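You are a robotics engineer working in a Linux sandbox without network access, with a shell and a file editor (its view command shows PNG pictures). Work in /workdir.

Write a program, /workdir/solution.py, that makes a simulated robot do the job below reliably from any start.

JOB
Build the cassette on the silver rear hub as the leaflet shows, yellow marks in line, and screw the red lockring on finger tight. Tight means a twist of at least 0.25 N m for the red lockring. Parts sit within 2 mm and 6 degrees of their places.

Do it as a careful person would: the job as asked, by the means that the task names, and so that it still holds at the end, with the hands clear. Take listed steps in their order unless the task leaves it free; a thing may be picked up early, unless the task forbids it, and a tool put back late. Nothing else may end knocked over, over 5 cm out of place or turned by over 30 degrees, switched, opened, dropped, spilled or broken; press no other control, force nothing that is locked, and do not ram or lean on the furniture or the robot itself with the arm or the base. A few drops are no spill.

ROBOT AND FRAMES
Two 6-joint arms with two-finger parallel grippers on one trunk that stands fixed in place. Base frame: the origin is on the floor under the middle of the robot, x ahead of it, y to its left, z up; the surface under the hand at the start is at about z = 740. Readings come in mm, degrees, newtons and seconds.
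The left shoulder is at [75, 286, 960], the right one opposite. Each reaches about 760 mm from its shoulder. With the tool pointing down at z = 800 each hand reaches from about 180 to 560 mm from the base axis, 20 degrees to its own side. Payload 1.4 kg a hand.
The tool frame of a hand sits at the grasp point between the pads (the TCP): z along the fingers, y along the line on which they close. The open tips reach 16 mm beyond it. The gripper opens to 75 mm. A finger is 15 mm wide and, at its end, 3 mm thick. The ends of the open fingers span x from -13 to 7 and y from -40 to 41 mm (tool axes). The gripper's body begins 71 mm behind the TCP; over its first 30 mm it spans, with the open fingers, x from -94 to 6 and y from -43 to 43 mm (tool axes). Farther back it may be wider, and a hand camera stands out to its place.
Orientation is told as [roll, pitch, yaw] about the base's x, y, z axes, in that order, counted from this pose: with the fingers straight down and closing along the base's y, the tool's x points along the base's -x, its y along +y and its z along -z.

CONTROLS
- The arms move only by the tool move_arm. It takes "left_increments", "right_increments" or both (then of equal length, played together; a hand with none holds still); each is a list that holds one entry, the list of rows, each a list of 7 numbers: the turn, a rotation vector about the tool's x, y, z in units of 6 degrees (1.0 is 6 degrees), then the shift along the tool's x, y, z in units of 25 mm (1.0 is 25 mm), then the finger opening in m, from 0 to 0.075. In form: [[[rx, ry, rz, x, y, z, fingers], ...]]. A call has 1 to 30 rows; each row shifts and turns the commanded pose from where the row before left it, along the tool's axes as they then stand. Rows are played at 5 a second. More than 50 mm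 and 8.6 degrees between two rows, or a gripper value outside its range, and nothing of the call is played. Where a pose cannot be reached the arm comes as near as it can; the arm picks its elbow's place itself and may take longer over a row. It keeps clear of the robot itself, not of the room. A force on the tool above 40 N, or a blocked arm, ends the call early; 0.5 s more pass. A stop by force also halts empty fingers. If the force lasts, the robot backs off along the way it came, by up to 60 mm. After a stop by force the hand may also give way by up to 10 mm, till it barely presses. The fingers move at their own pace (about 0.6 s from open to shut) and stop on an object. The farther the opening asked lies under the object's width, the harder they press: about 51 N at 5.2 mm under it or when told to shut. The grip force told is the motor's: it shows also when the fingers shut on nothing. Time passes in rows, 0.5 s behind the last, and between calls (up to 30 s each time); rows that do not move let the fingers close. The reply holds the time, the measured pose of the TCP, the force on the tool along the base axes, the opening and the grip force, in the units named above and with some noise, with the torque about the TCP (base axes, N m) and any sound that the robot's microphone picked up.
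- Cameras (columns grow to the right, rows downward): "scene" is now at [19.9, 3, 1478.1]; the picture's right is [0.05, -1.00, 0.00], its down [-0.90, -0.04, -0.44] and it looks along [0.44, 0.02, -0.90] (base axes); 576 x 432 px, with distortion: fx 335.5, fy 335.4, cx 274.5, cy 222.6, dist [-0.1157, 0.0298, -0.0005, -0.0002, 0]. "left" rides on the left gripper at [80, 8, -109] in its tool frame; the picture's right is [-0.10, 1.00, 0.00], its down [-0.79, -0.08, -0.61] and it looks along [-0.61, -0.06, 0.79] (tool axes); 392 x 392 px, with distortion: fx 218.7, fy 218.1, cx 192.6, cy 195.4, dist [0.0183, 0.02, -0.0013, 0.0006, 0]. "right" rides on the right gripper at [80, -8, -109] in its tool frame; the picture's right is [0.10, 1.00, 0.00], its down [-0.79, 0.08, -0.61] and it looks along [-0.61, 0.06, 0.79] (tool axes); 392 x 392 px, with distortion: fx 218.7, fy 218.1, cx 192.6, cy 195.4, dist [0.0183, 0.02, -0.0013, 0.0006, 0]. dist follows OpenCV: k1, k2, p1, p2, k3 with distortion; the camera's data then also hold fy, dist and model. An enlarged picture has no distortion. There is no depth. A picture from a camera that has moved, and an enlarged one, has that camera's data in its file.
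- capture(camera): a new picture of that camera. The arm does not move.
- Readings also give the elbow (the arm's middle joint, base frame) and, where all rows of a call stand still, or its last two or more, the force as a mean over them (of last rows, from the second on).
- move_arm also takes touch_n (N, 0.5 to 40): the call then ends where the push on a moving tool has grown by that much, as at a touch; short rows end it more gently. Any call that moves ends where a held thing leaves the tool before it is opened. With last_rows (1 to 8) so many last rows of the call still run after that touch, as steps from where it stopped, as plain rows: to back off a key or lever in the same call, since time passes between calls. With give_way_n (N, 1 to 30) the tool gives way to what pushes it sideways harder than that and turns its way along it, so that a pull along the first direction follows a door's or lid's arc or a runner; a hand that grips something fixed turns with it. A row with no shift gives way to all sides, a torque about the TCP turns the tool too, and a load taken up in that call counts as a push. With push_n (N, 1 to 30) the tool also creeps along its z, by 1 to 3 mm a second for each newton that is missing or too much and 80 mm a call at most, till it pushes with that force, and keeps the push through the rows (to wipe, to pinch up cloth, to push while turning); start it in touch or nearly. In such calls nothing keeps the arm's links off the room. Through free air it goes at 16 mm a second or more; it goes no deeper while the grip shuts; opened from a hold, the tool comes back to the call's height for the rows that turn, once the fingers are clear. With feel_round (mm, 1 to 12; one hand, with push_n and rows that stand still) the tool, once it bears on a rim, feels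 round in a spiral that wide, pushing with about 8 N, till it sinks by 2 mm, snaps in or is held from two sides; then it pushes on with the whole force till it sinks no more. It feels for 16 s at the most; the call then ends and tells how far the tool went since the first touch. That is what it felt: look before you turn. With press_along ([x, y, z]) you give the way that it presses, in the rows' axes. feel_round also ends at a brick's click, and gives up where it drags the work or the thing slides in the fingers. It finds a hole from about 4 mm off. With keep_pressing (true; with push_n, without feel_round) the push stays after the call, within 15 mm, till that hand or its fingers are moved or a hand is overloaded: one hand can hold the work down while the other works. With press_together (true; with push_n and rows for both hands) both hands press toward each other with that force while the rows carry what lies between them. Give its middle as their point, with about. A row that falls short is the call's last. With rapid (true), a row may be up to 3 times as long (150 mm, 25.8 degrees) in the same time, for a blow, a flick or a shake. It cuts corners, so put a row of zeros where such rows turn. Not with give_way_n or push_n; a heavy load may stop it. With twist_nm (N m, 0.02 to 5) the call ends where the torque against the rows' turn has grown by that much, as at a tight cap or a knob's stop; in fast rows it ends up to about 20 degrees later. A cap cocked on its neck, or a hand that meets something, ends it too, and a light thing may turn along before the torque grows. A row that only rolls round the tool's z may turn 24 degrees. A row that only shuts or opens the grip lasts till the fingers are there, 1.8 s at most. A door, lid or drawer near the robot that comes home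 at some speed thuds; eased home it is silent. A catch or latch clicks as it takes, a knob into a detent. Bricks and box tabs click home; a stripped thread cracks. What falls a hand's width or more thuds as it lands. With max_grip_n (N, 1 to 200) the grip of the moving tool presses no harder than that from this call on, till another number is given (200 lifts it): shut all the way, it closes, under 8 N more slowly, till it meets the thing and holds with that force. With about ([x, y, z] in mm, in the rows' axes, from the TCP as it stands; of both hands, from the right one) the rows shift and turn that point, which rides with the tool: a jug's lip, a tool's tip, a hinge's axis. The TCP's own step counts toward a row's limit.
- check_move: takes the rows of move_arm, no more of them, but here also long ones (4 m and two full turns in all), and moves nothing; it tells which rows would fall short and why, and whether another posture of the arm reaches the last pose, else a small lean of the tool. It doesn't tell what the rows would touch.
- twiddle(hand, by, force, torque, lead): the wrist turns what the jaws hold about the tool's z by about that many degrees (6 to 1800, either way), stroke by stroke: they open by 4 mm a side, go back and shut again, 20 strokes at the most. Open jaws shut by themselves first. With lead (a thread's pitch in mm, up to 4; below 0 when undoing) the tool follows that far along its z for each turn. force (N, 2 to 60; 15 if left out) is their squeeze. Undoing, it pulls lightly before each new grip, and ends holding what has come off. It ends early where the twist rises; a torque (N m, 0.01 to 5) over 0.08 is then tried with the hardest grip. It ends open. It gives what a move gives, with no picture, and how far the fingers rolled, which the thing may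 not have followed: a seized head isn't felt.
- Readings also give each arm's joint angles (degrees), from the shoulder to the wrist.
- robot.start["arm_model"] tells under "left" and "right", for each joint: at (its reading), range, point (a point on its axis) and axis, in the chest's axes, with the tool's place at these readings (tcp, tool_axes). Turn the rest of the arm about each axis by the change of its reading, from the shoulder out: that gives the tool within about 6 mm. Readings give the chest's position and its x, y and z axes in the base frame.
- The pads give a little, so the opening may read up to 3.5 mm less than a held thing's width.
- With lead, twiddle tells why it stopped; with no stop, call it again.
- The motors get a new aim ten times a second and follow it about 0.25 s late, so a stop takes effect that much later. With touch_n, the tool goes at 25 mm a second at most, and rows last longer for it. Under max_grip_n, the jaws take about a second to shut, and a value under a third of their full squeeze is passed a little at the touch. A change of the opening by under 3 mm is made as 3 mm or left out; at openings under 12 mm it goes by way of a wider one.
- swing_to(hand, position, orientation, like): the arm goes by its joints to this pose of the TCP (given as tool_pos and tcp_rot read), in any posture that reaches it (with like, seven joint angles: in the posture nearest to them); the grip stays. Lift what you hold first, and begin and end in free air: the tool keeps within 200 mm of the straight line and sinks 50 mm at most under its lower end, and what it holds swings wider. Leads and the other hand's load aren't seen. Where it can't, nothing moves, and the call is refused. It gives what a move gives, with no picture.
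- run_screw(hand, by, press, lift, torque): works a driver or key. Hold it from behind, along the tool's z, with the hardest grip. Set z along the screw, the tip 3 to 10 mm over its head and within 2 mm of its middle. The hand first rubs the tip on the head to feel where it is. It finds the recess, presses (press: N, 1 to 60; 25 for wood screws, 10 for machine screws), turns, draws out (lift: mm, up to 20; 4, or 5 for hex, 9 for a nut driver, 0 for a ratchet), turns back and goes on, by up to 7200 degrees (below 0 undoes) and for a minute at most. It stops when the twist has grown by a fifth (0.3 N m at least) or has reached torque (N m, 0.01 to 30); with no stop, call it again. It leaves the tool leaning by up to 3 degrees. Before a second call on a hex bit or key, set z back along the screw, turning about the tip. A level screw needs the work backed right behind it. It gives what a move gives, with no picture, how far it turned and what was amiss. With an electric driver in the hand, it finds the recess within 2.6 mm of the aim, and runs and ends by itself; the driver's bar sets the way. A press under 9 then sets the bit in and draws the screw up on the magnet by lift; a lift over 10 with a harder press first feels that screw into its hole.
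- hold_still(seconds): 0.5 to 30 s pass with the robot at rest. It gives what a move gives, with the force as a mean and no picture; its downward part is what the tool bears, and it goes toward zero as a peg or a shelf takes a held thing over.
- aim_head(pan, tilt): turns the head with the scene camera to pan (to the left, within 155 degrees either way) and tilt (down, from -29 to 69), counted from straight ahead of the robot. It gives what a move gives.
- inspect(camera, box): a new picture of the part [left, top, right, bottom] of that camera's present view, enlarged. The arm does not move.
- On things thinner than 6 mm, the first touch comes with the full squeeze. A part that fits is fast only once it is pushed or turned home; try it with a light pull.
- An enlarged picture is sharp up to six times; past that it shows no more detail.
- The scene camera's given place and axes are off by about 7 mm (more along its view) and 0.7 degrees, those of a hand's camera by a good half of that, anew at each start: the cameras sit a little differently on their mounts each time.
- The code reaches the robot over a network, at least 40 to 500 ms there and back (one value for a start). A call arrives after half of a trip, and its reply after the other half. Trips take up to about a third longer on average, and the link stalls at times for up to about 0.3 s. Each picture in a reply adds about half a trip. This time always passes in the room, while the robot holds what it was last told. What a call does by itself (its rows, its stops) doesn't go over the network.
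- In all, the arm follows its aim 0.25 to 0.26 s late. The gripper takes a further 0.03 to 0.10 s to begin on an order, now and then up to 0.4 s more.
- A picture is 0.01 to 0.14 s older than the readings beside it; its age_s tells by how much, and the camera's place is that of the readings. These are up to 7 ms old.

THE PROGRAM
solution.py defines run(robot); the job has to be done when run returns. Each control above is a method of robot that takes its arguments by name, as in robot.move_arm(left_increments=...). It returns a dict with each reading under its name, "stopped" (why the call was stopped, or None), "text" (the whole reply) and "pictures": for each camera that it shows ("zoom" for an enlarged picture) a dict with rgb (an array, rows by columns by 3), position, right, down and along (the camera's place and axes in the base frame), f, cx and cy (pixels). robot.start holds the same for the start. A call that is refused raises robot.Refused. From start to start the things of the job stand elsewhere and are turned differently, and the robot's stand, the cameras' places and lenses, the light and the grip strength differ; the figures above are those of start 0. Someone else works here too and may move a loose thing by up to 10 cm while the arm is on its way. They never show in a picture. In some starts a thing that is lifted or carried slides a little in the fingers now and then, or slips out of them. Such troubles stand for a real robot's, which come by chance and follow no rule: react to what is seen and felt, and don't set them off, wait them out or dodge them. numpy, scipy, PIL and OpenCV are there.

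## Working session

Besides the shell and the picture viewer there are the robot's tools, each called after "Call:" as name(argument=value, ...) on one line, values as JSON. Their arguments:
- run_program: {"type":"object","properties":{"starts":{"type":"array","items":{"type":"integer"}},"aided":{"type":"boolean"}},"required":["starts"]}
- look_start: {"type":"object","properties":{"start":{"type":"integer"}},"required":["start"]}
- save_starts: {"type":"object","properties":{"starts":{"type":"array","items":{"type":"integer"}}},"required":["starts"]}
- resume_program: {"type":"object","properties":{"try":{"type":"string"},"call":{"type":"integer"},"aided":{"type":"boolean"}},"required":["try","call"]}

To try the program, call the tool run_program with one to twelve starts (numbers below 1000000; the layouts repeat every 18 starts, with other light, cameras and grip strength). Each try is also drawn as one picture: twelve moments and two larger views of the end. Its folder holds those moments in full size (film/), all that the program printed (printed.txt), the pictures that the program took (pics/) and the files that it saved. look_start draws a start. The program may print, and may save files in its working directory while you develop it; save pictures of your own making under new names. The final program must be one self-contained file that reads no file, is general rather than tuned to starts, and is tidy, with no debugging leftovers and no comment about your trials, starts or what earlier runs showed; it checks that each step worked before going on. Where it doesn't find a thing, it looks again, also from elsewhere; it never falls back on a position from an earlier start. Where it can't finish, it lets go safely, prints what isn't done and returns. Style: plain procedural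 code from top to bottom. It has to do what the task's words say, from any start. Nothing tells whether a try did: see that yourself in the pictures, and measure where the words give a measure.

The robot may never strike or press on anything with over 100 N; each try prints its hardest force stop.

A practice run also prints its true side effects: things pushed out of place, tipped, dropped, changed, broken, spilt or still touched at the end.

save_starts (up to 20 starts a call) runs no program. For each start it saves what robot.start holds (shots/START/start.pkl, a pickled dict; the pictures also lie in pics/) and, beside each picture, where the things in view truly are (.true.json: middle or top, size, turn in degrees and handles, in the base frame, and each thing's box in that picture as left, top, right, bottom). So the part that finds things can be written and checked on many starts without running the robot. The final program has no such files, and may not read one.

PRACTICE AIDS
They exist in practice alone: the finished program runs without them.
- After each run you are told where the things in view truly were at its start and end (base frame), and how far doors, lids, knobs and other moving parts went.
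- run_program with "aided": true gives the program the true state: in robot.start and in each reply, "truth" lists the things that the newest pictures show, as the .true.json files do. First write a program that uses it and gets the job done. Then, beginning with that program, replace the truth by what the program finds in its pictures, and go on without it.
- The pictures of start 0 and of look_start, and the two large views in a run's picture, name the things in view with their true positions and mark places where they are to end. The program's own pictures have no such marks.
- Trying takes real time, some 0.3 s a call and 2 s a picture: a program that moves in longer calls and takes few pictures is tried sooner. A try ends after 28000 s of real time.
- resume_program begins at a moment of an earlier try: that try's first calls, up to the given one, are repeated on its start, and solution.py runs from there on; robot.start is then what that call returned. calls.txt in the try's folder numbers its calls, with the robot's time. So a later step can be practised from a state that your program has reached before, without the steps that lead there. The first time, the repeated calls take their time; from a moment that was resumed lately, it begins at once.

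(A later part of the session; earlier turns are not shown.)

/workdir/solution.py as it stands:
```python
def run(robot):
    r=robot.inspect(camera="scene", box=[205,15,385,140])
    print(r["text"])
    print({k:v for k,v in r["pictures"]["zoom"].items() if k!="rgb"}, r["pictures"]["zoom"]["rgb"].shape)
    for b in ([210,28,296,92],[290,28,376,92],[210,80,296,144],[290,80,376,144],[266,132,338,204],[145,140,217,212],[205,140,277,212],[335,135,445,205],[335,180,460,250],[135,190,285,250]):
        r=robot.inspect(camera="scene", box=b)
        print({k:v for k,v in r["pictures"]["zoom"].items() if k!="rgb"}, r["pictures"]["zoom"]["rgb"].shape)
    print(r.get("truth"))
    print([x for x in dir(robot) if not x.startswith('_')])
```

View /workdir/pics/a.png

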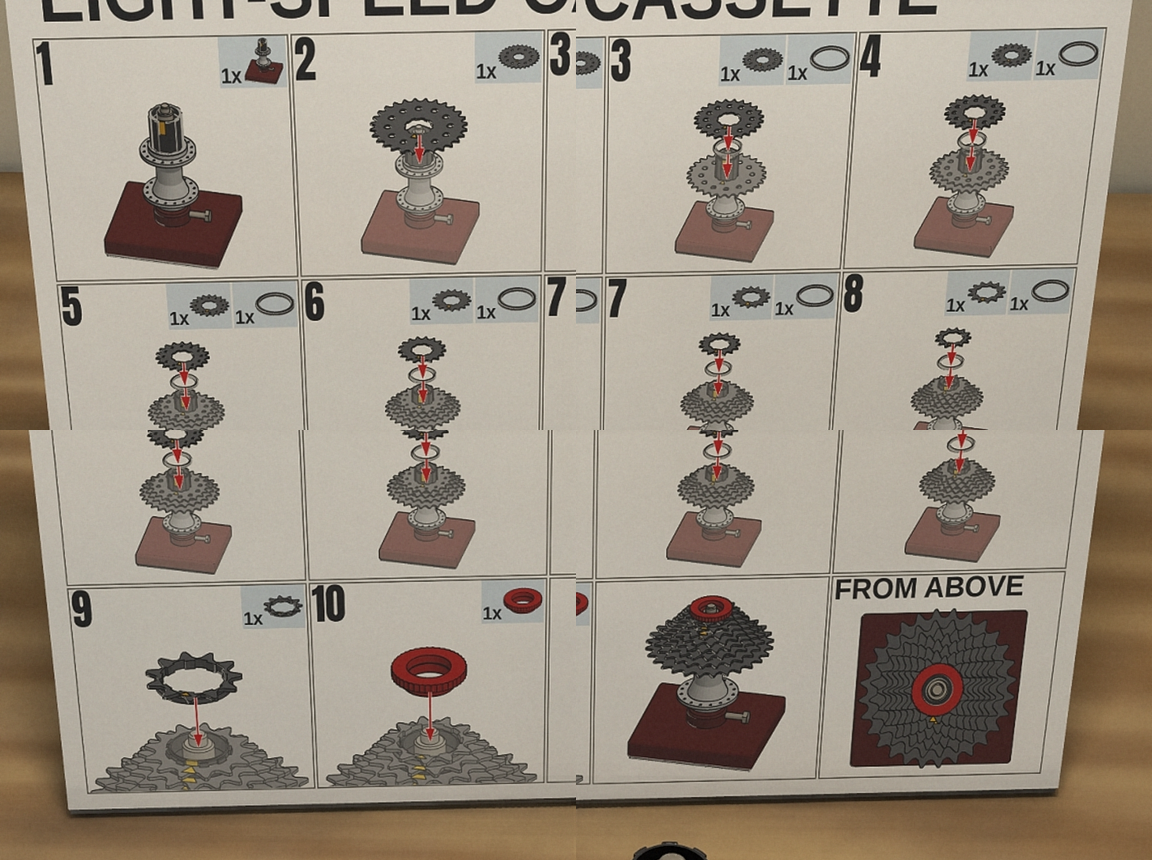

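View /workdir/pics/b.png

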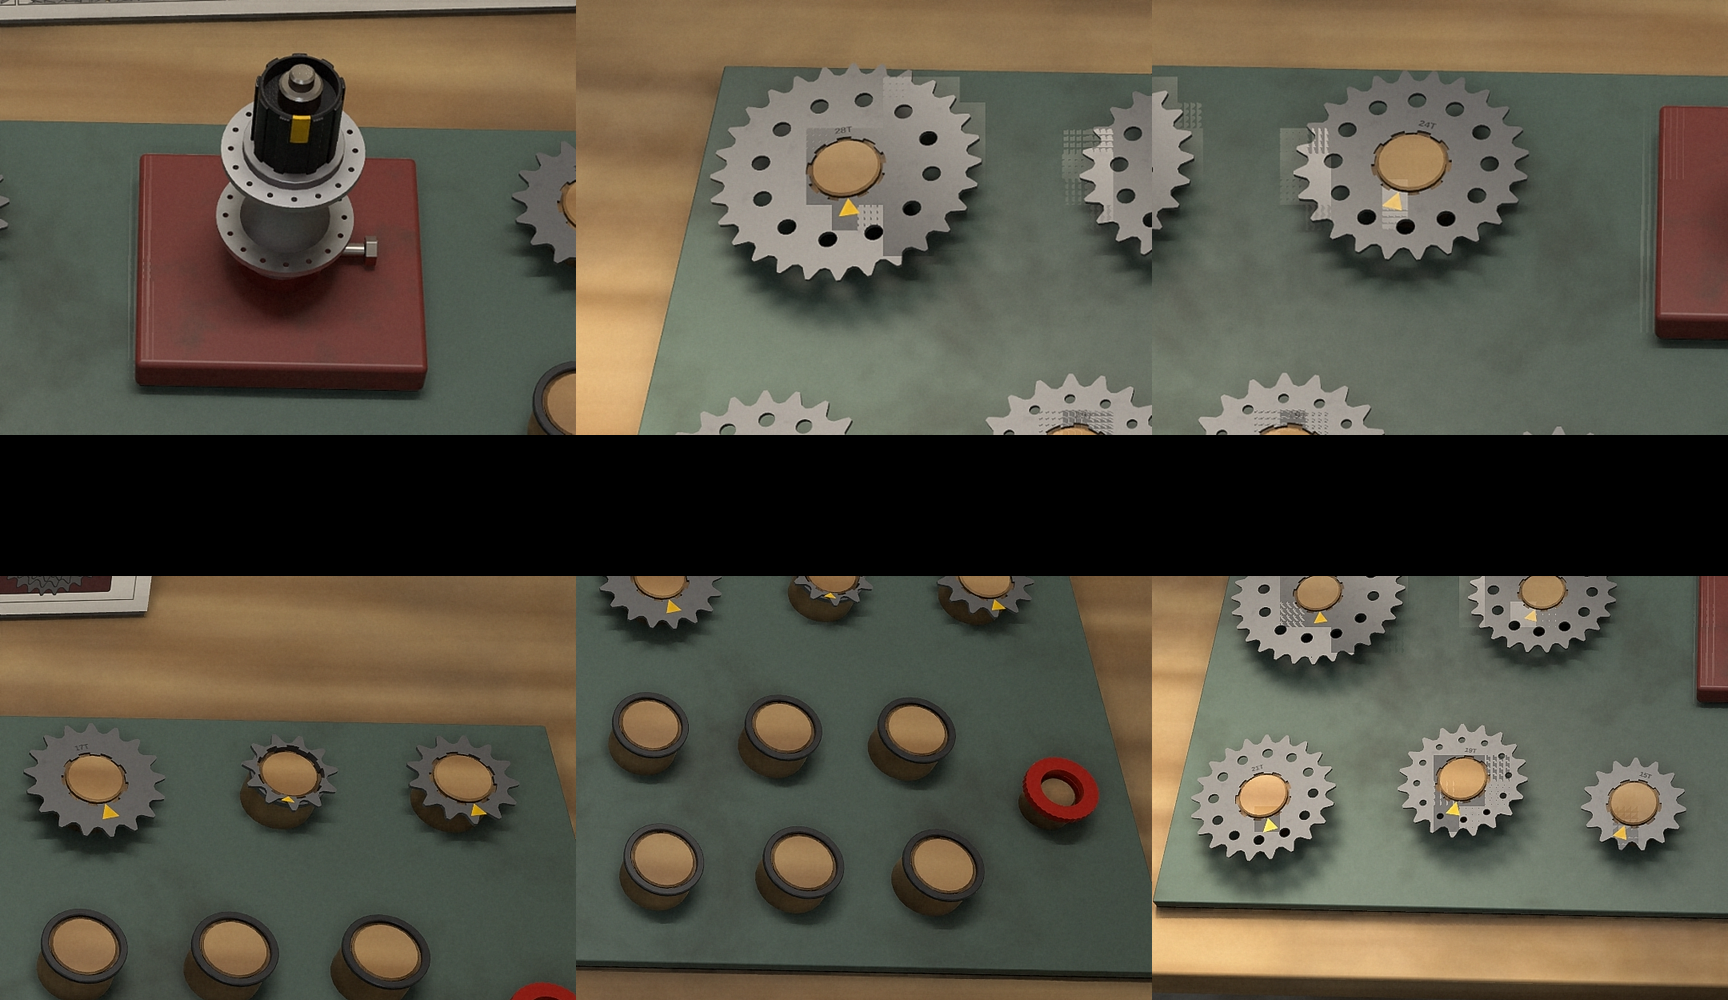

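```bash
cd /workdir; grep -o '{"name": "silver[^}]*}' shots/4/pics/000_scene.true.json; mkdir -p dev; cat > dev/kin.py <<'E'
import numpy as np, pickle
from scipy.spatial.transform import Rotation as Rot
np.set_printoptions(precision=2,suppress=True,linewidth=160)
def fk(m,q):
    R=np.eye(3);t=np.zeros(3);P=[];A=[]
    for i in range(7):
        a=np.array(m['axis'][i],float);p=np.array(m['point'][i],float)
        P.append(R@p+t);A.append(R@a)
        if not a.any(): continue
        Ri=Rot.from_rotvec(a/np.linalg.norm(a)*np.radians(q[i]-m['at'][i])).as_matrix()
        t=R@(p-Ri@p)+t;R=R@Ri
    return R@np.array(m['tcp'])+t,R@np.array(m['tool_axes']).T,np.array(P),np.array(A)
if __name__=='__main__':
  for s in (0,6,9):
    d=pickle.load(open(f'shots/{s}/start.pkl','rb'))
    for h in('left','right'):
        m=d['arm_model'][h]
        p,R,P,A=fk(m,[0,0,0,90,0,90,0])
        print(s,h,p,R.ravel());
        if s==0: print(np.hstack([P,A]))
E
python3 dev/kin.py
```

```text
{"name": "silver rear hub", "centre": [435.0, 45.0, 819.0], "size": [124.0, 114.0, 139.0], "yaw": -90.0, "tilt": 0, "foot_top_z": [749.0, 888.0], "box": [260, 168, 310, 221]}
0 left [565.25 299.95 280.01] [-0.  0.  1. -0.  1. -0. -1. -0. -0.]
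[[ 60.   300.   -40.9    0.     0.    -1.  ]
 [ 80.03 300.01   0.     0.     1.     0.  ]
 [ 80.03 300.01   0.     0.     0.     0.  ]
 [ 79.98 299.96 263.96   0.     1.    -0.  ]
 [324.99 299.95 323.95   0.     1.    -0.  ]
 [398.99 299.98 363.45   0.    -0.     1.  ]
 [434.29 299.98 323.94  -1.     0.     0.  ]]
0 right [ 565.35 -300.02  280.02] [-0.  0.  1. -0.  1. -0. -1.  0. -0.]
[[  60.   -300.    -40.9     0.      0.      1.  ]
 [  80.01 -300.01    0.      0.      1.      0.  ]
 [  80.01 -300.01    0.      0.      0.      0.  ]
 [  80.03 -300.03  264.04    0.      1.      0.  ]
 [ 325.01 -300.04  324.03    0.      1.      0.  ]
 [ 399.01 -300.01  363.52   -0.     -0.     -1.  ]
 [ 434.33 -300.    324.04    1.     -0.     -0.  ]]
6 left [565.37 299.98 279.88] [-0.  0.  1.  0.  1. -0. -1.  0. -0.]
6 right [ 565.25 -300.03  279.93] [-0.  0.  1. -0.  1.  0. -1.  0. -0.]
9 left [565.31 300.02 279.86] [-0.  0.  1.  0.  1. -0. -1.  0. -0.]
9 right [ 565.23 -300.    279.92] [-0. -0.  1.  0.  1.  0. -1.  0. -0.]
```

View /workdir/runs/003_start6/film.png

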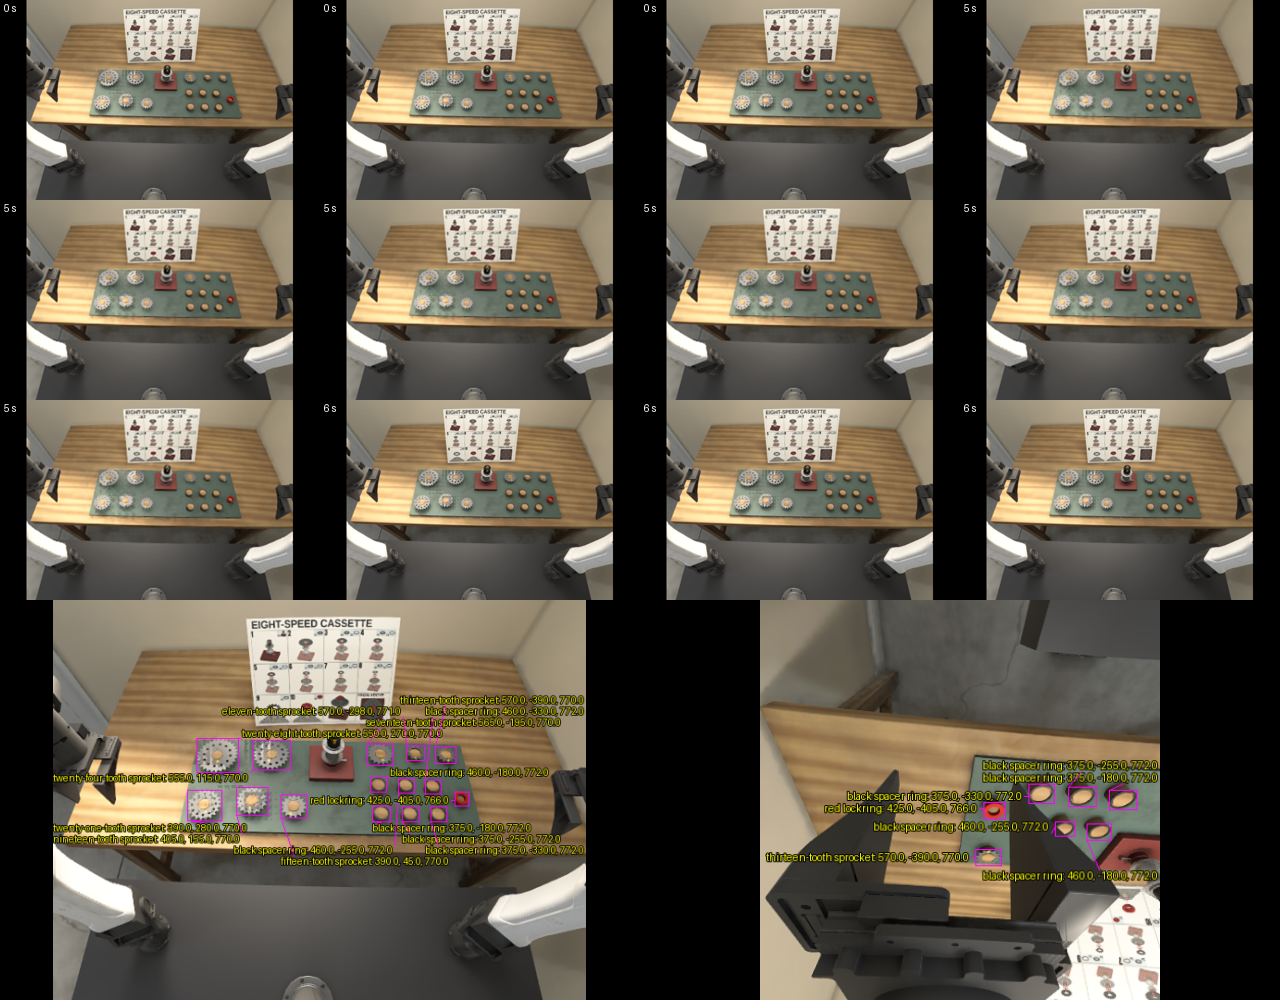

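```bash
cd /workdir; cat > dev/base.py <<'E'
import numpy as np, pickle, cv2, time, os
from scipy.spatial.transform import Rotation as Rot
np.set_printoptions(precision=2,suppress=True,linewidth=180)
DOWN=np.diag([-1.,1,-1])
SIDE={'left':1,'right':-1}
def rx(a): return Rot.from_euler('x',a,degrees=True).as_matrix()
def ry(a): return Rot.from_euler('y',a,degrees=True).as_matrix()
def rz(a): return Rot.from_euler('z',a,degrees=True).as_matrix()
def rvec(R): return np.degrees(Rot.from_matrix(R).as_rotvec())
def rmat(v): return Rot.from_rotvec(np.radians(v)).as_matrix()
def from_rpy(a): return Rot.from_euler('xyz',a,degrees=True).as_matrix()@DOWN
def to_rpy(R): return Rot.from_matrix(R@DOWN).as_euler('xyz',degrees=True)
def wrap(a): return (a+180)%360-180
R0=np.array([[0,0,1.],[0,1,0],[-1,0,0]])
LIM=np.array([[-148,173],[-88,118],[2,175],[-88,88],[2,178],[-118,118.]])
def fk(hand,q):
    s=SIDE[hand]
    A=rz(-s*q[0]); p=np.array([60,300.*s,960])+A@[20,0,0]
    A=A@ry(q[1]); p=p+A@[0,0,264]
    A=A@ry(q[2]-90); p=p+A@[245,0,60]
    A=A@ry(q[3]); p=p+A@[74,0,0]
    A=A@rz(s*(q[4]-90))@rx(-s*q[5])
    return p+A@[166.3,0,-44],A@R0
def ik(hand,p,R):
    """all elbow-up solutions; returns (q, margin, stretch)"""
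    s=SIDE[hand]; A=R@R0.T
    w=p-A@[166.3,0,-44]-[60,300*s,960]
    az=np.degrees(np.arctan2(w[1],w[0])); out=[]
    B=rz(-az)@A
    pitch,yaw,roll=Rot.from_matrix(B).as_euler('YZX',degrees=True)
    u=np.hypot(w[0],w[1])-20-74*np.cos(np.radians(pitch)); v=w[2]+74*np.sin(np.radians(pitch))
    d=np.hypot(u,v); L1,L2=264,252.24
    c=np.clip((d*d-L1*L1-L2*L2)/(2*L1*L2),-1,1); e=np.arccos(c)
    q1=np.degrees(np.arctan2(u,v)-np.arctan2(L2*np.sin(e),L1+L2*c)); q2=np.degrees(e)+13.761
    q=np.array([-s*az,q1,q2,wrap(pitch-q1-q2+90),90+s*yaw,-s*roll])
    return q,min((q-LIM[:,0]).min(),(LIM[:,1]-q).min()),d
def lean(yaw,th): return rz(yaw)@ry(-th)@DOWN
def pose(r,h): return np.array(r[h+'_tool_pos'],float),from_rpy(r[h+'_tcp_rot'])
def joints(r,h): return np.delete(np.array(r[h+'_joint angles'],float),2)
E
cat > /tmp/t.py <<'E'
import sys; sys.path.insert(0,'dev')
from base import *
for s in (0,6,9,13):
    d=pickle.load(open(f'shots/{s}/start.pkl','rb'))
    for h in SIDE:
        q=joints(d,h);p,R=pose(d,h)
        print(fk(h,q)[0]-p,rvec(fk(h,q)[1]@R.T),ik(h,p,R)[0]-q)
# reach to hub with the right hand
for hub in [(535,45),(535,-5),(535,-55),(485,95),(435,95),(485,-105),(435,-55)]:
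  for th in (0,10,20,30,40):
    o=[]
    for yaw in range(-90,181,15):
        q,m,d=ik('right',np.array([*hub,900.]),lean(yaw,th))
        if d<512 and m>0: o.append(f'{yaw}:{d:.0f}/{m:.0f}')
    print(hub,th,' '.join(o))
E
python3 /tmp/t.py
```

```text
[ 0.2  -0.29 -0.  ] [-0.02  0.   -0.  ] [-0.   -0.06  0.08 -0.    0.02 -0.  ]
[-0.03 -0.41  0.11] [-0.02  0.04 -0.01] [ 0.06  0.    0.01 -0.06  0.01  0.06]
[0.14 0.23 0.1 ] [0.02 0.   0.  ] [ 0.02 -0.04  0.07 -0.02 -0.02  0.02]
[-0.39 -0.35  0.22] [-0.01  0.   -0.  ] [ 0.1   0.02  0.03 -0.04 -0.01  0.09]
[ 0.23 -0.14  0.08] [-0.03 -0.07  0.  ] [-0.01  0.01  0.02  0.02  0.06 -0.01]
[-0.36 -0.22 -0.03] [-0.04 -0.02 -0.  ] [ 0.06  0.07 -0.08  0.05 -0.02  0.06]
[-0.11 -0.07  0.1 ] [-0.01 -0.01 -0.1 ] [-0.03  0.03 -0.01 -0.    0.01  0.07]
[-0.3  -0.02  0.14] [-0.06  0.02 -0.  ] [-0.01  0.06 -0.04 -0.02 -0.07 -0.01]
(535, 45) 0 
(535, 45) 10 
(535, 45) 20 
(535, 45) 30 
(535, 45) 40 0:496/42 15:480/53 30:472/57 45:473/57 60:482/51 75:500/39
(535, -5) 0 
(535, -5) 10 
(535, -5) 20 
(535, -5) 30 0:500/32 15:491/38 30:488/41 45:490/39 60:498/34 75:511/22
(535, -5) 40 -15:486/39 0:464/53 15:451/60 30:445/63 45:449/61 60:460/55 75:480/43 90:507/23
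(535, -55) 0 
(535, -55) 10 
(535, -55) 20 0:511/17 15:508/21 30:507/22 45:509/20
(535, -55) 30 -30:504/19 -15:487/33 0:474/41 15:467/46 30:465/47 45:469/44 60:478/38 75:493/28 90:511/12
(535, -55) 40 -30:483/33 -15:456/49 0:436/60 15:425/65 30:422/67 45:428/64 60:442/56 75:465/44 90:494/25
(485, 95) 0 
(485, 95) 10 
(485, 95) 20 
(485, 95) 30 30:510/30 45:508/33 60:511/28
(485, 95) 40 0:499/37 15:480/51 30:468/57 45:465/59 60:471/56 75:484/48 90:506/32
(435, 95) 0 
(435, 95) 10 
(435, 95) 20 
(435, 95) 30 0:501/26 15:487/36 30:478/42 45:474/45 60:476/43 75:484/38 90:498/29
(435, 95) 40 -15:501/24 0:472/43 15:450/56 30:437/63 45:432/65 60:435/63 75:447/57 90:467/46 105:495/28
(485, -105) 0 -90:467/8 -75:478/12 -60:488/9 -45:498/6 -30:507/2 75:510/0 90:501/5 105:491/9 120:481/12 135:470/13
(485, -105) 10 -90:484/5 -75:484/9 -60:484/11 -45:485/14 -30:485/16 -15:485/18 0:485/19 15:486/20 30:486/20 45:485/19 60:485/18 75:485/16 90:485/14 105:485/12 120:484/9 135:484/7
(485, -105) 20 -75:492/4 -60:482/12 -45:472/20 -30:462/27 -15:454/32 0:449/36 15:446/39 30:445/39 45:448/37 60:453/34 75:460/29 90:469/22 105:479/14 120:489/6
(485, -105) 30 -60:481/12 -45:459/25 -30:439/37 -15:423/46 0:411/52 15:404/56 30:404/56 45:408/54 60:419/48 75:434/40 90:453/29 105:475/16 120:496/1
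(485, -105) 40 -60:481/10 -45:448/30 -30:417/47 -15:391/60 0:372/68 15:362/70 30:361/70 45:369/70 60:385/63 75:409/51 90:439/35 105:472/16
(435, -55) 0 -75:454/15 -60:464/16 -45:475/13 -30:484/11 -15:493/8 0:499/6 15:503/4 30:505/3 45:504/3 60:501/5 75:496/7 90:488/10 105:479/12 120:469/15 135:458/17 150:448/6
(435, -55) 10 -75:466/11 -60:466/14 -45:466/17 -30:467/19 -15:467/21 0:467/23 15:467/24 30:467/24 45:467/24 60:467/23 75:467/22 90:467/20 105:467/18 120:466/15 135:466/13 150:466/2
(435, -55) 20 -75:479/4 -60:470/12 -45:459/19 -30:449/27 -15:441/33 0:434/37 15:429/40 30:427/42 45:428/41 60:432/39 75:438/35 90:446/29 105:455/22 120:465/15 135:475/7
(435, -55) 30 -60:475/8 -45:454/21 -30:433/33 -15:414/44 0:399/51 15:390/56 30:386/58 45:387/58 60:395/54 75:407/47 90:424/38 105:445/26 120:466/14 135:486/1
(435, -55) 40 -60:481/3 -45:449/22 -30:417/40 -15:387/55 0:364/64 15:349/66 30:343/65 45:346/65 60:357/68 75:377/59 90:404/46 105:435/30 120:468/11
```

```bash
cd /workdir; cat > dev/mot0.py <<'E'
CMD={};WID={'left':75,'right':75};LOG=[]
def log(tag,r):
    LOG.append((tag,r)); return r
def dump(): pickle.dump(LOG,open('log.pkl','wb'))
def rows_to(hand,p,R,w,step=25,turn=6,n=None):
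    p0,Ra=CMD[hand]; v=rvec(Ra.T@R)
    n=n or int(max(1,np.ceil(np.linalg.norm(p-p0)/step),np.ceil(np.linalg.norm(v)/turn)))
    out=[];A=Ra
    for i in range(n):
        out.append([*(v/n/6),*(A.T@(p-p0)/n/25),w/1000]); A=A@rmat(v/n)
    CMD[hand]=(np.array(p,float),R);WID[hand]=w
    return [[float(x) for x in r] for r in out]
def go(robot,hand,p,R=None,w=None,hold=0,step=25,turn=6,n=None,**kw):
    R=CMD[hand][1] if R is None else R; w=WID[hand] if w is None else w
    rows=rows_to(hand,np.array(p,float),R,w,step,turn,n)+[[0,0,0,0,0,0,w/1000]]*hold
    for i in range(0,len(rows),30):
        r=robot.move_arm(**{hand+'_increments':[rows[i:i+30]]},**kw)
        if r['stopped']: print('STOP',r['stopped'])
    return r
def swing(robot,hand,p,R):
    q=ik(hand,p,R)[0]
    r=robot.swing_to(hand=hand,position=[float(x) for x in p],orientation=[float(x) for x in to_rpy(R)],like=[float(x) for x in np.insert(q,2,0)])
    CMD[hand]=(np.array(p,float),R); return r
def err(r,h):
    p,R=pose(r,h); pc,Rc=CMD[h]
    return f"dp {p-pc} dR {rvec(R@Rc.T)} dq {ik(h,p,R)[0]-ik(h,pc,Rc)[0]} F {r[h+'_wrist_force']} w {r[h+'_width']}"
def project(pic,X):
    d=np.atleast_2d(X)-pic['position']; z=d@pic['along']; x=d@pic['right']/z; y=d@pic['down']/z
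    if 'dist' in pic:
        k=pic['dist'];r2=x*x+y*y;g=1+k[0]*r2+k[1]*r2*r2+k[4]*r2**3
        x,y=x*g+2*k[2]*x*y+k[3]*(r2+2*x*x),y*g+k[2]*(r2+2*y*y)+2*k[3]*x*y
    return np.c_[pic['f']*x+pic['cx'],pic.get('fy',pic['f'])*y+pic['cy']]
def zoom_at(robot,cam,X,size):
    pic=robot.capture(camera=cam)['pictures'][cam]
    u=project(pic,X)[0]; h=size/2*pic['f']/((np.array(X)-pic['position'])@pic['along'])
    H,W=pic['rgb'].shape[:2]
    return log('zoom',robot.inspect(camera=cam,box=[float(max(0,u[0]-h)),float(max(0,u[1]-h)),float(min(W,u[0]+h)),float(min(H,u[1]+h))]))
E
cat > dev/e1.py <<'E'
def run(robot):
    log('start',robot.start)
    t=time.time()
    r=swing(robot,'left',np.array([330,330,960.]),lean(0,10)); print(r['text']); print(err(r,'left'),time.time()-t)
    h='right'
    r=swing(robot,h,np.array([420,-40,930.]),lean(35,20)); print(err(r,h))
    for i in range(3):
        r=go(robot,h,CMD[h][0]); print('zero',err(r,h),list(r['pictures']),time.time()-t)
    print(r['text'])
    r=robot.hold_still(seconds=10); print('10s',err(r,h))
    for ax in range(3):
        for sgn in (1,-1,-1,1):
            for i in range(5):
                r=go(robot,h,CMD[h][0]+sgn*np.eye(3)[ax]*1.5); print(ax,sgn,pose(r,h)[0],err(r,h))
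    print(time.time()-t)
    zoom_at(robot,'right',[435,-5,870],90)
    r=go(robot,h,[420,-40,1000],lean(35,0));print(err(r,h))
    zoom_at(robot,'right',[435,-5,870],90)
    r=go(robot,h,[400,-10,1000],lean(0,-10));print(err(r,h))
    zoom_at(robot,'right',[435,-5,870],90)
    print(time.time()-t)
    dump()
E
cat dev/base.py dev/mot0.py dev/e1.py > solution.py
```

```text
(no output)
```

Call:
run_program(starts=[0])

```text
start 0: the program ran to its end; ended at 74 s after 74 calls; force stops 0; side effects: none; picture: runs/004_start0/film.png
truly, at the start (base frame, mm): twenty-eight-tooth sprocket middle [450.0, 320.0, 770.0], turned -78.0 degrees; black spacer ring middle [275.0, -130.0, 772.0], turned -90.0 degrees; twenty-four-tooth sprocket middle [455.0, 165.0, 770.0], turned -105.0 degrees; black spacer ring middle [275.0, -205.0, 772.0], turned -90.0 degrees; twenty-one-tooth sprocket middle [290.0, 330.0, 770.0], turned -70.0 degrees; black spacer ring middle [275.0, -280.0, 772.0], turned -90.0 degrees; nineteen-tooth sprocket middle [305.0, 205.0, 770.0], turned -98.0 degrees; black spacer ring middle [360.0, -130.0, 772.0], turned -90.0 degrees; seventeen-tooth sprocket middle [465.0, -145.0, 770.0], turned -76.0 degrees; black spacer ring middle [360.0, -205.0, 772.0], turned -90.0 degrees; fifteen-tooth sprocket middle [290.0, 95.0, 770.0], turned -108.0 degrees; black spacer ring middle [360.0, -280.0, 772.0], turned -90.0 degrees; thirteen-tooth sprocket middle [470.0, -340.0, 770.0], turned -81.0 degrees; eleven-tooth sprocket middle [470.0, -248.0, 771.0], turned -102.0 degrees; red lockring middle [325.0, -355.0, 766.0], turned -90.0 degrees; cassette job board middle [375.0, -5.0, 756.0], turned -90.0 degrees
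truly, at the end (base frame, mm): twenty-eight-tooth sprocket middle [450.0, 320.0, 770.0], turned -78.0 degrees; black spacer ring middle [275.0, -130.0, 772.0], turned -90.0 degrees; twenty-four-tooth sprocket middle [455.0, 165.0, 770.0], turned -105.0 degrees; black spacer ring middle [275.0, -205.0, 772.0], turned -90.0 degrees; twenty-one-tooth sprocket middle [290.0, 330.0, 770.0], turned -70.0 degrees; black spacer ring middle [275.0, -280.0, 772.0], turned -90.0 degrees; nineteen-tooth sprocket middle [305.0, 205.0, 770.0], turned -98.0 degrees; black spacer ring middle [360.0, -130.0, 772.0], turned -90.0 degrees; seventeen-tooth sprocket middle [465.0, -145.0, 770.0], turned -76.0 degrees; black spacer ring middle [360.0, -205.0, 772.0], turned -90.0 degrees; fifteen-tooth sprocket middle [290.0, 95.0, 770.0], turned -108.0 degrees; black spacer ring middle [360.0, -280.0, 772.0], turned -90.0 degrees; thirteen-tooth sprocket middle [470.0, -340.0, 770.0], turned -81.0 degrees; eleven-tooth sprocket middle [470.0, -248.0, 771.0], turned -102.0 degrees; silver rear hub middle [435.0, -5.0, 819.0], turned -90.0 degrees; cassette job board middle [375.0, -5.0, 756.0], turned -90.0 degrees
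0.2   0.09  0.14 -0.13 -0.07 -0.19] F [-1.1, -2.5, -2.1] w 75.0
2 1 [420.8 -41.1 936.2] dp [ 0.8 -1.1 -1.3] dR [-0.06  0.08  0.  ] dq [-0.18  0.12  0.1  -0.12 -0.06 -0.17] F [-2.7, -3.1, -2.3] w 75.0
2 -1 [420.8 -41.1 936.4] dp [ 0.8 -1.1  0.4] dR [-0.06  0.08  0.  ] dq [-0.18  0.1  -0.26  0.26 -0.06 -0.17] F [-0.3, -1.3, 0.2] w 75.0
2 -1 [420.8 -41.1 936.3] dp [ 0.8 -1.1  1.8] dR [-0.06  0.08  0.  ] dq [-0.18  0.08 -0.55  0.57 -0.06 -0.17] F [0.6, 0.5, 0.2] w 75.0
2 -1 [420.5 -41.5 934.7] dp [ 0.5 -1.5  1.7] dR [-0.11  0.16  0.  ] dq [-0.2   0.06 -0.52  0.65 -0.07 -0.19] F [1.3, 0.4, -0.2] w 75.0
2 -1 [420.2 -41.5 933.2] dp [ 0.2 -1.5  1.7] dR [-0.11  0.16  0.  ] dq [-0.18  0.   -0.42  0.62 -0.06 -0.17] F [1.5, 1.0, 0.1] w 75.0
2 -1 [420.3 -41.3 932.4] dp [ 0.3 -1.3  2.4] dR [-0.06  0.08  0.  ] dq [-0.17 -0.06 -0.47  0.63 -0.06 -0.15] F [1.4, 0.5, 1.0] w 75.0
2 -1 [420.2 -40.6 931.5] dp [ 0.2 -0.6  3. ] dR [-0. -0.  0.] dq [-0.08 -0.1  -0.54  0.63 -0.03 -0.08] F [0.4, -0.7, -0.2] w 75.0
2 -1 [420.9 -40.2 931.5] dp [ 0.9 -0.2  4.5] dR [ 0.13 -0.03  0.03] dq [-0.13 -0.03 -0.96  0.89 -0.14 -0.12] F [0.3, 0.8, 0.5] w 75.0
2 -1 [420.8 -40.1 929.8] dp [ 0.8 -0.1  4.3] dR [ 0.13 -0.03  0.03] dq [-0.11 -0.04 -0.9   0.84 -0.14 -0.11] F [0.0, -0.2, 0.6] w 75.0
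2 -1 [421.4 -40.1 928.9] dp [ 1.4 -0.1  4.9] dR [ 0.25 -0.19 -0.07] dq [-0.15 -0.14 -0.85  0.69 -0.11 -0.05] F [-0.4, 0.4, 1.3] w 75.0
2 -1 [420.7 -40.6 926.8] dp [ 0.7 -0.6  4.3] dR [ 0.13 -0.03 -0.07] dq [-0.15 -0.14 -0.75  0.79 -0.12 -0.05] F [0.0, 1.1, 0.3] w 75.0
2 1 [420.6 -40.5 926.7] dp [ 0.6 -0.5  2.7] dR [ 0.13 -0.03  0.03] dq [-0.14 -0.11 -0.43  0.44 -0.15 -0.13] F [-0.8, -0.4, 0.7] w 75.0
2 1 [420.6 -40.6 926.9] dp [ 0.6 -0.6  1.4] dR [ 0.13 -0.03  0.03] dq [-0.15 -0.1  -0.16  0.15 -0.15 -0.14] F [-0.2, -1.0, -0.4] w 75.0
2 1 [420.5 -40.8 926.9] dp [ 0.5 -0.8 -0.1] dR [ 0.13 -0.03 -0.07] dq [-0.16 -0.11  0.21 -0.2  -0.12 -0.06] F [-0.6, 0.0, -0.6] w 75.0
2 1 [419.1 -41.1 927.2] dp [-0.9 -1.1 -1.3] dR [-0.17  0.25  0.  ] dq [-0.05 -0.01  0.26  0.05 -0.02 -0.05] F [-3.2, -2.6, -0.6] w 75.0
2 1 [419.7 -41.7 927.7] dp [-0.3 -1.7 -2.3] dR [-0.09  0.3  -0.07] dq [-0.2   0.04  0.41 -0.16 -0.14 -0.09] F [-3.4, -3.2, -1.3] w 75.0
20.23940634727478
dp [ -0.2  -2.2 -23.4] dR [ 4.35 -6.72  0.08] dq [ -0.06 -11.74  23.73 -19.99   0.38  -0.16] F [-5.2, -3.5, -2.0] w 75.0
dp [ 17.4 -30.4 -25.7] dR [  5.09 -16.57  32.55] dq [  0.64 -13.03  22.42 -24.7    5.9  -31.78] F [-3.1, -1.6, -1.3] w 75.0
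23.93772315979004
```

```bash
cd /workdir; ls runs/004_start0 runs/004_start0/pics | grep -v json | tr '\n' ' '; head -c 5200 runs/004_start0/printed.txt; cat > dev/mont.py <<'E'
import sys
from PIL import Image
out,cols=sys.argv[1],int(sys.argv[2]); sc=float(sys.argv[3])
ims=[Image.open(f).convert('RGB') for f in sys.argv[4:]]
ims=[i.resize((int(i.width*sc),int(i.height*sc)),Image.LANCZOS) for i in ims]
w=max(i.width for i in ims);h=max(i.height for i in ims)
W=Image.new('RGB',(w*cols,h*((len(ims)+cols-1)//cols)))
for k,i in enumerate(ims): W.paste(i,((k%cols)*w,(k//cols)*h))
W.save(out)
E
python3 dev/mont.py pics/a.png 3 1.3 runs/004_start0/pics/*zoom.png
```

```text
runs/004_start0: calls.txt film film.png log.pkl pics printed.txt solution.py  runs/004_start0/pics: 000_left.png 000_right.png 000_scene.png 079_right.png 080_zoom.png 082_right.png 083_zoom.png 085_right.png 086_zoom.png clock: 1.4
left_tool_pos: [332.0, 330.6, 959.7]
left_tcp_rot: [0.4, -9.7, 0.2]
left_wrist_force: [2.6, -0.4, 1.3]
left_torque: [0.0, 0.0, 0.04]
left_width: 75.0
left_grip_force: 0.2
left_joint angles: [-5.9, 1.1, 0.0, 107.2, 62.0, 89.4, -5.6]
left_elbow: [85.2, 303.0, 1224.0]
right_tool_pos: [307.3, -139.9, 990.7]
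right_tcp_rot: [0.2, -1.2, 0.1]
right_wrist_force: [0.1, 0.6, -0.2]
right_torque: [0.02, 0.01, -0.02]
right_width: 75.0
right_grip_force: 0.1
right_joint angles: [29.0, 12.2, 0.0, 88.4, 78.3, 90.4, 28.9]
right_elbow: [126.0, -263.0, 1218.1]
chest position: [-0.0, 0.0, 960.1]
chest axes: [[1.0, 0.0001, 0.0], [-0.0001, 1.0, 0.0], [0.0, 0.0, 1.0]]
head pan, tilt: [2.6, 63.7]
dp [ 2.   0.6 -0.3] dR [0.39 0.3  0.27] dq [ 0.16  0.69 -0.62  0.19  0.49  0.35] F [2.6, -0.4, 1.3] w 75.0 0.4368247985839844
dp [-2.4 -3.  -0.8] dR [-0.24  0.68 -0.43] dq [-0.2  -0.18  0.35  0.53 -0.11  0.28] F [-1.6, -2.6, -1.5] w 75.0
zero dp [-1.5 -1.7  0.5] dR [-0.07  0.44 -0.43] dq [-0.13 -0.14  0.04  0.5  -0.08  0.35] F [-1.6, -1.3, -0.8] w 75.0 [] 0.9673051834106445
zero dp [-1.5 -1.7  0.5] dR [-0.07  0.44 -0.43] dq [-0.13 -0.14  0.04  0.5  -0.08  0.35] F [-1.5, -1.3, -0.3] w 75.0 [] 1.186955213546753
zero dp [-1.5 -1.7  0.5] dR [-0.02  0.35 -0.43] dq [-0.13 -0.24  0.21  0.33 -0.08  0.35] F [-1.3, -0.3, -0.9] w 75.0 [] 1.4111700057983398
clock: 5.1
left_tool_pos: [331.9, 330.7, 959.6]
left_tcp_rot: [0.3, -9.7, 0.2]
left_wrist_force: [1.9, 0.0, 0.4]
left_mean force: [1.6, -0.18, 0.11]
left_torque: [-0.01, 0.0, 0.03]
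left_width: 75.0
left_grip_force: 0.0
left_joint angles: [-5.9, 1.1, 0.0, 107.3, 62.0, 89.4, -5.6]
left_elbow: [85.2, 303.0, 1224.0]
right_tool_pos: [418.5, -41.7, 930.5]
right_tcp_rot: [0.2, -19.7, 34.5]
right_wrist_force: [-1.3, -0.3, -0.9]
right_mean force: [-2.06, -1.01, -0.31]
right_torque: [0.0, -0.02, -0.02]
right_width: 75.0
right_grip_force: 0.1
right_joint angles: [35.8, 29.7, 0.0, 78.0, 52.6, 90.2, 1.1]
right_elbow: [181.9, -211.8, 1189.1]
right joints allow a turn about the tool's z of: [120.0, -120.0]
chest position: [-0.0, 0.0, 960.1]
chest axes: [[1.0, 0.0, 0.0], [0.0, 1.0, 0.0], [0.0, 0.0, 1.0]]
head pan, tilt: [2.6, 63.7]
10s dp [-1.1 -1.3  0.8] dR [-0.02  0.35 -0.33] dq [-0.12 -0.11 -0.06  0.47 -0.11  0.26] F [-1.1, -0.6, 0.5] w 75.0
0 1 [419.4 -41.3 931.2] dp [-2.1 -1.3  1.2] dR [ 0.04  0.27 -0.33] dq [-0.04 -0.42  0.33  0.28 -0.08  0.34] F [-2.6, -2.0, -1.0] w 75.0
0 1 [421.4 -41.  931.8] dp [-1.6 -1.   1.8] dR [ 0.15  0.11 -0.43] dq [-0.04 -0.49  0.33  0.15 -0.04  0.43] F [-3.3, -2.0, -1.4] w 75.0
0 1 [422.5 -40.6 931.6] dp [-2.  -0.6  1.6] dR [ 0.08  0.05 -0.27] dq [ 0.06 -0.51  0.41  0.09  0.02  0.34] F [-2.2, -0.6, 0.4] w 75.0
0 1 [423.8 -40.1 931.6] dp [-2.2 -0.1  1.6] dR [ 0.13 -0.03 -0.27] dq [ 0.13 -0.58  0.54 -0.06  0.05  0.4 ] F [-2.2, -1.2, -0.3] w 75.0
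0 1 [425.2 -39.  931.7] dp [-2.3  1.   1.7] dR [ 0.19 -0.11 -0.27] dq [ 0.26 -0.55  0.49 -0.14  0.09  0.52] F [-2.1, -0.8, -0.3] w 75.0
0 -1 [425.1 -38.9 931.7] dp [-0.9  1.1  1.7] dR [ 0.25 -0.19 -0.27] dq [ 0.16 -0.35  0.21 -0.15  0.06  0.43] F [-1.1, -0.4, -0.8] w 75.0
0 -1 [424.9 -38.7 931.8] dp [0.4 1.3 1.8] dR [ 0.19 -0.11 -0.17] dq [ 0.08  0.03 -0.43  0.19 -0.    0.26] F [0.5, -0.1, -0.4] w 75.0
0 -1 [424.7 -38.4 931.4] dp [1.7 1.6 1.4] dR [ 0.19 -0.11 -0.17] dq [ 0.01  0.34 -0.81  0.27 -0.03  0.2 ] F [1.1, 0.4, 0.7] w 75.0
0 -1 [423.4 -38.8 930.2] dp [1.9 1.2 0.2] dR [ 0.08  0.05 -0.07] dq [-0.05  0.54 -0.87  0.33 -0.08  0.04] F [1.2, 1.1, 1.0] w 75.0
0 -1 [420.8 -40.1 927.5] dp [ 0.8 -0.1 -2.5] dR [-0.27  0.55 -0.07] dq [-0.11  0.79 -0.73  0.54 -0.11 -0.01] F [2.5, 1.4, -0.2] w 75.0
0 -1 [419.2 -41.1 925.7] dp [ 0.7 -1.1 -4.3] dR [-0.5   0.87 -0.07] dq [-0.22  1.06 -0.79  0.73 -0.15 -0.1 ] F [2.3, 0.2, 0.5] w 75.0
0 -1 [417.5 -41.6 926.2] dp [ 0.5 -1.6 -3.8] dR [-0.5   0.87  0.03] dq [-0.26  0.94 -0.71  0.77 -0.2  -0.24] F [2.9, 0.9, 0.3] w 75.0
0 -1 [415.9 -41.2 926. ] dp [ 0.4 -1.2 -4. ] dR [-0.5   0.87  0.03] dq [-0.21  0.97 -0.72  0.74 -0.19 -0.19] F [2.3, 1.6, 0.3] w 75.0
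0 -1 [414.1 -41.  925.7] dp [ 0.1 -1.  -4.3] dR [-0.5   0.87  0.03] dq [-0.16  0.95 -0.61  0.66 -0.18 -0.15] F [3.8, 2.6, 1.1] w 75.0
0 -1 [412.5 -41.6 925. ] dp [ 0.  -1.6 -5. ] dR [-0.42  0.93  0.07] dq [-0.26  0.86 -0.3   0.44 -0.31 -0.24] F [2.4, 1.0, 0.2] w 75.0
0 1 [412.6 -41.6 924.9] dp [-1.4 -1.6 -5.1] dR [-0.42  0.93  0.07] dq [-0.15  0.59  0.11  0.29 -0.27 -0.13] F [-0.1, -0.4, 0.4] w 75.0
0 1 [412.9 -41.7 925.1] dp [-2.6 -1.7 -4.9] dR [-0.42  0.93  0.07] dq [-0.06  0.35  0.44  0.21 -0.24 -0.05] F [-0.2, -0.9, -0.1] w 75.0
0 1 [415.3 -40.7 928. ] dp [-1.7 -0.7 -2. ] dR [-0.13  0.52 -0.03] dq [-0.02  0.1   0.22  0.17 -0.18  0.08] F [-1.5, -1.2, -0.7] w 75.0
0 1 [416.8 -40.  929.9] dp [-1.7  0.  -0.1] dR [ 0.04  0.27 -0.03] dq [ 0.06 -0.13  0.19  0.14 -0.15  0.15] F [-0.5, -1.3, 0.0] w 75.0
0 1 [418.3 -39.3 931.4] dp [-1.7  0.7  1.4] dR [ 0.27 -0.06 -0.13] dq [ 0.14 -0.46  0.41 -0.15 -0.08  0.32] F [-1.9, -1.3, -1.2] w 75.0
1 1 [419.7 -38.2 931.4] dp [-0.3  0.3  1.4] dR [ 0.27 -0.06 -0.13] dq [-0.01 -0.24  0.08 -0.04 -0.13  0.17] F [-2.0, -1.0, -1.7] w 75.0
1 1 [419.2 -37.4 931.3] dp [-0.8 -0.4  1.3] dR [ 0.33 -0.14 -0.03] dq [-0.05 -0.54
```

View /workdir/pics/a.png

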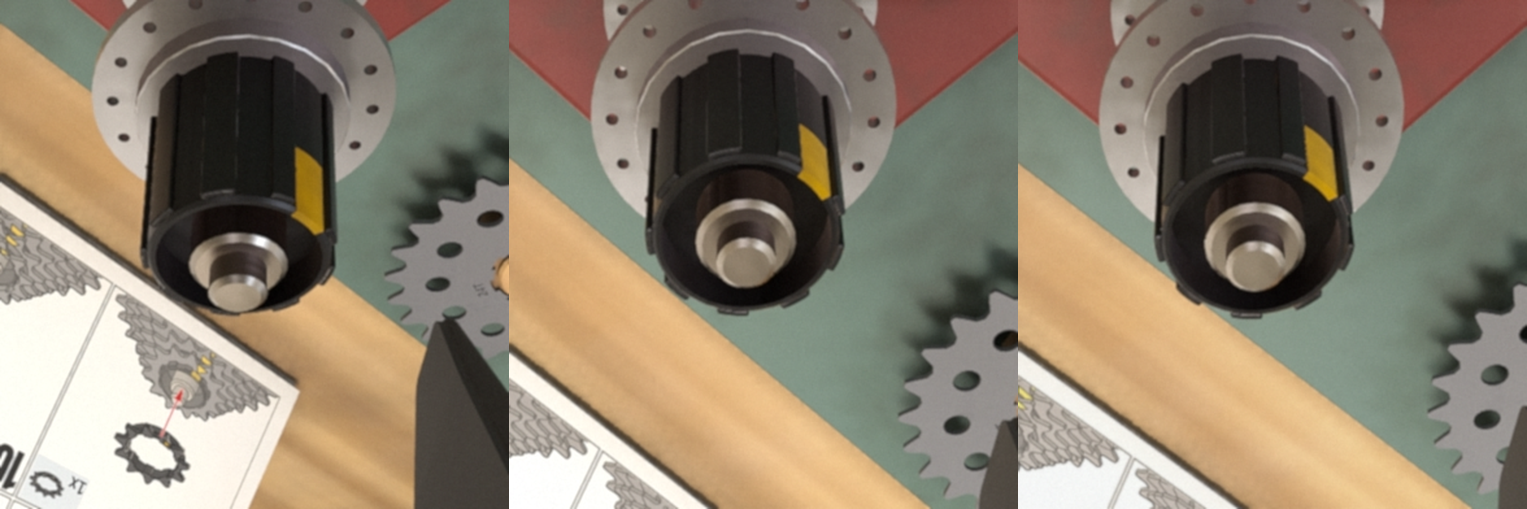

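```bash
cd /workdir; cat > dev/e1.py <<'E'
def facing(cam,ax,up):
    pass
def run(robot):
    log('start',robot.start)
    swing(robot,'right',np.array([300,-380,960.]),lean(0,10))
    # left hand horizontal, pointing to -y, various rolls, seen from the head
    r=robot.aim_head(pan=10,tilt=50)
    C=np.array(r['pictures']['scene']['position']) if r['pictures'] else robot.capture(camera='scene')['pictures']['scene']['position']
    P=np.array([380,60,1150.])
    v=P-C; v/=np.linalg.norm(v)
    z=np.cross(v,[0,0,1.]); z/=np.linalg.norm(z)
    if z[1]>0: z=-z
    for name,(y) in (('side',v),('side2',-v),('top',np.cross(z,v)),('top2',-np.cross(z,v))):
        R=np.c_[np.cross(y,z),y,z]
        print(name,ik('left',P,R))
        if ik('left',P,R)[1]<0: continue
        try: r=swing(robot,'left',P,R)
        except robot.Refused as e: print(e); continue
        for w in (75,0):
            r=go(robot,'left',P,w=w,hold=4); print(err(r,'left'))
            zoom_at(robot,'scene',P-60*z-20*R[:,0],200)
            zoom_at(robot,'scene',P-10*z,80)
    dump()
E
cat dev/base.py dev/mot0.py dev/e1.py > solution.py
```

```text
(no output)
```

Call:
run_program(starts=[6])

```text
start 6: the program ran to its end; ended at 25 s after 25 calls; force stops 0; side effects: none; picture: runs/005_start6/film.png
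truly, at the start (base frame, mm): twenty-eight-tooth sprocket middle [550.0, 270.0, 770.0], turned -78.0 degrees; black spacer ring middle [375.0, -180.0, 772.0], turned -90.0 degrees; twenty-four-tooth sprocket middle [555.0, 115.0, 770.0], turned -105.0 degrees; black spacer ring middle [375.0, -255.0, 772.0], turned -90.0 degrees; twenty-one-tooth sprocket middle [390.0, 280.0, 770.0], turned -70.0 degrees; black spacer ring middle [375.0, -330.0, 772.0], turned -90.0 degrees; nineteen-tooth sprocket middle [405.0, 155.0, 770.0], turned -98.0 degrees; black spacer ring middle [460.0, -180.0, 772.0], turned -90.0 degrees; seventeen-tooth sprocket middle [565.0, -195.0, 770.0], turned -76.0 degrees; black spacer ring middle [460.0, -255.0, 772.0], turned -90.0 degrees; fifteen-tooth sprocket middle [390.0, 45.0, 770.0], turned -108.0 degrees; black spacer ring middle [460.0, -330.0, 772.0], turned -90.0 degrees; thirteen-tooth sprocket middle [570.0, -390.0, 770.0], turned -81.0 degrees; eleven-tooth sprocket middle [570.0, -298.0, 771.0], turned -102.0 degrees; red lockring middle [425.0, -405.0, 766.0], turned -90.0 degrees
truly, at the end (base frame, mm): twenty-eight-tooth sprocket middle [550.0, 270.0, 770.0], turned -78.0 degrees; black spacer ring middle [375.0, -180.0, 772.0], turned -90.0 degrees; twenty-four-tooth sprocket middle [555.0, 115.0, 770.0], turned -105.0 degrees; black spacer ring middle [375.0, -255.0, 772.0], turned -90.0 degrees; twenty-one-tooth sprocket middle [390.0, 280.0, 770.0], turned -70.0 degrees; black spacer ring middle [375.0, -330.0, 772.0], turned -90.0 degrees; nineteen-tooth sprocket middle [405.0, 155.0, 770.0], turned -98.0 degrees; black spacer ring middle [460.0, -180.0, 772.0], turned -90.0 degrees; seventeen-tooth sprocket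 middle [565.0, -195.0, 770.0], turned -76.0 degrees; black spacer ring middle [460.0, -255.0, 772.0], turned -90.0 degrees; fifteen-tooth sprocket middle [390.0, 45.0, 770.0], turned -108.0 degrees; black spacer ring middle [460.0, -330.0, 772.0], turned -90.0 degrees; thirteen-tooth sprocket middle [570.0, -390.0, 770.0], turned -81.0 degrees; eleven-tooth sprocket middle [570.0, -298.0, 771.0], turned -102.0 degrees; red lockring middle [425.0, -405.0, 766.0], turned -90.0 degrees; cassette job board middle [475.0, -55.0, 756.0], turned -90.0 degrees
side (array([ 12.19,  -1.31, 114.82, -23.51,  19.72,  44.81]), np.float64(17.718520569729606), np.float64(328.27659794409004))
dp [3.7 0.2 0.3] dR [ 0.11 -0.3   0.64] dq [-0.1   0.3  -0.51  0.41  0.55 -0.5 ] F [2.3, 1.3, 0.3] w 75.0
dp [ 3.2  0.1 -0.4] dR [0.06 0.1  0.44] dq [-0.09  0.41 -0.4   0.2   0.35 -0.1 ] F [0.3, -0.2, 1.0] w 0.0
side2 (array([  16.49,  -10.06,  137.46,  -37.4 ,   24.02, -135.19]), np.float64(-17.189883447837445), np.float64(243.76087021245058))
top (array([ 16.51, -14.27, 125.97, -21.7 ,  24.04, -45.19]), np.float64(22.037779227793067), np.float64(288.06668588430307))
dp [1.1 0.3 0.5] dR [-0.16  0.17 -0.09] dq [-0.18  0.3  -0.16 -0.49 -0.26  0.51] F [1.0, 0.6, -0.4] w 75.0
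dp [1.2 0.  0.5] dR [-0.16  0.17 -0.19] dq [-0.16  0.4  -0.23 -0.51 -0.34  0.51] F [0.3, 0.5, 1.1] w 0.0
top2 (array([ 12.18,   2.88, 125.4 , -38.28,  19.71, 134.81]), np.float64(-16.810116552162526), np.float64(290.1747461382831))
```

```bash
cd /workdir; python3 dev/mont.py pics/a.png 4 0.85 runs/005_start6/pics/*zoom.png
```

```text
(no output)
```

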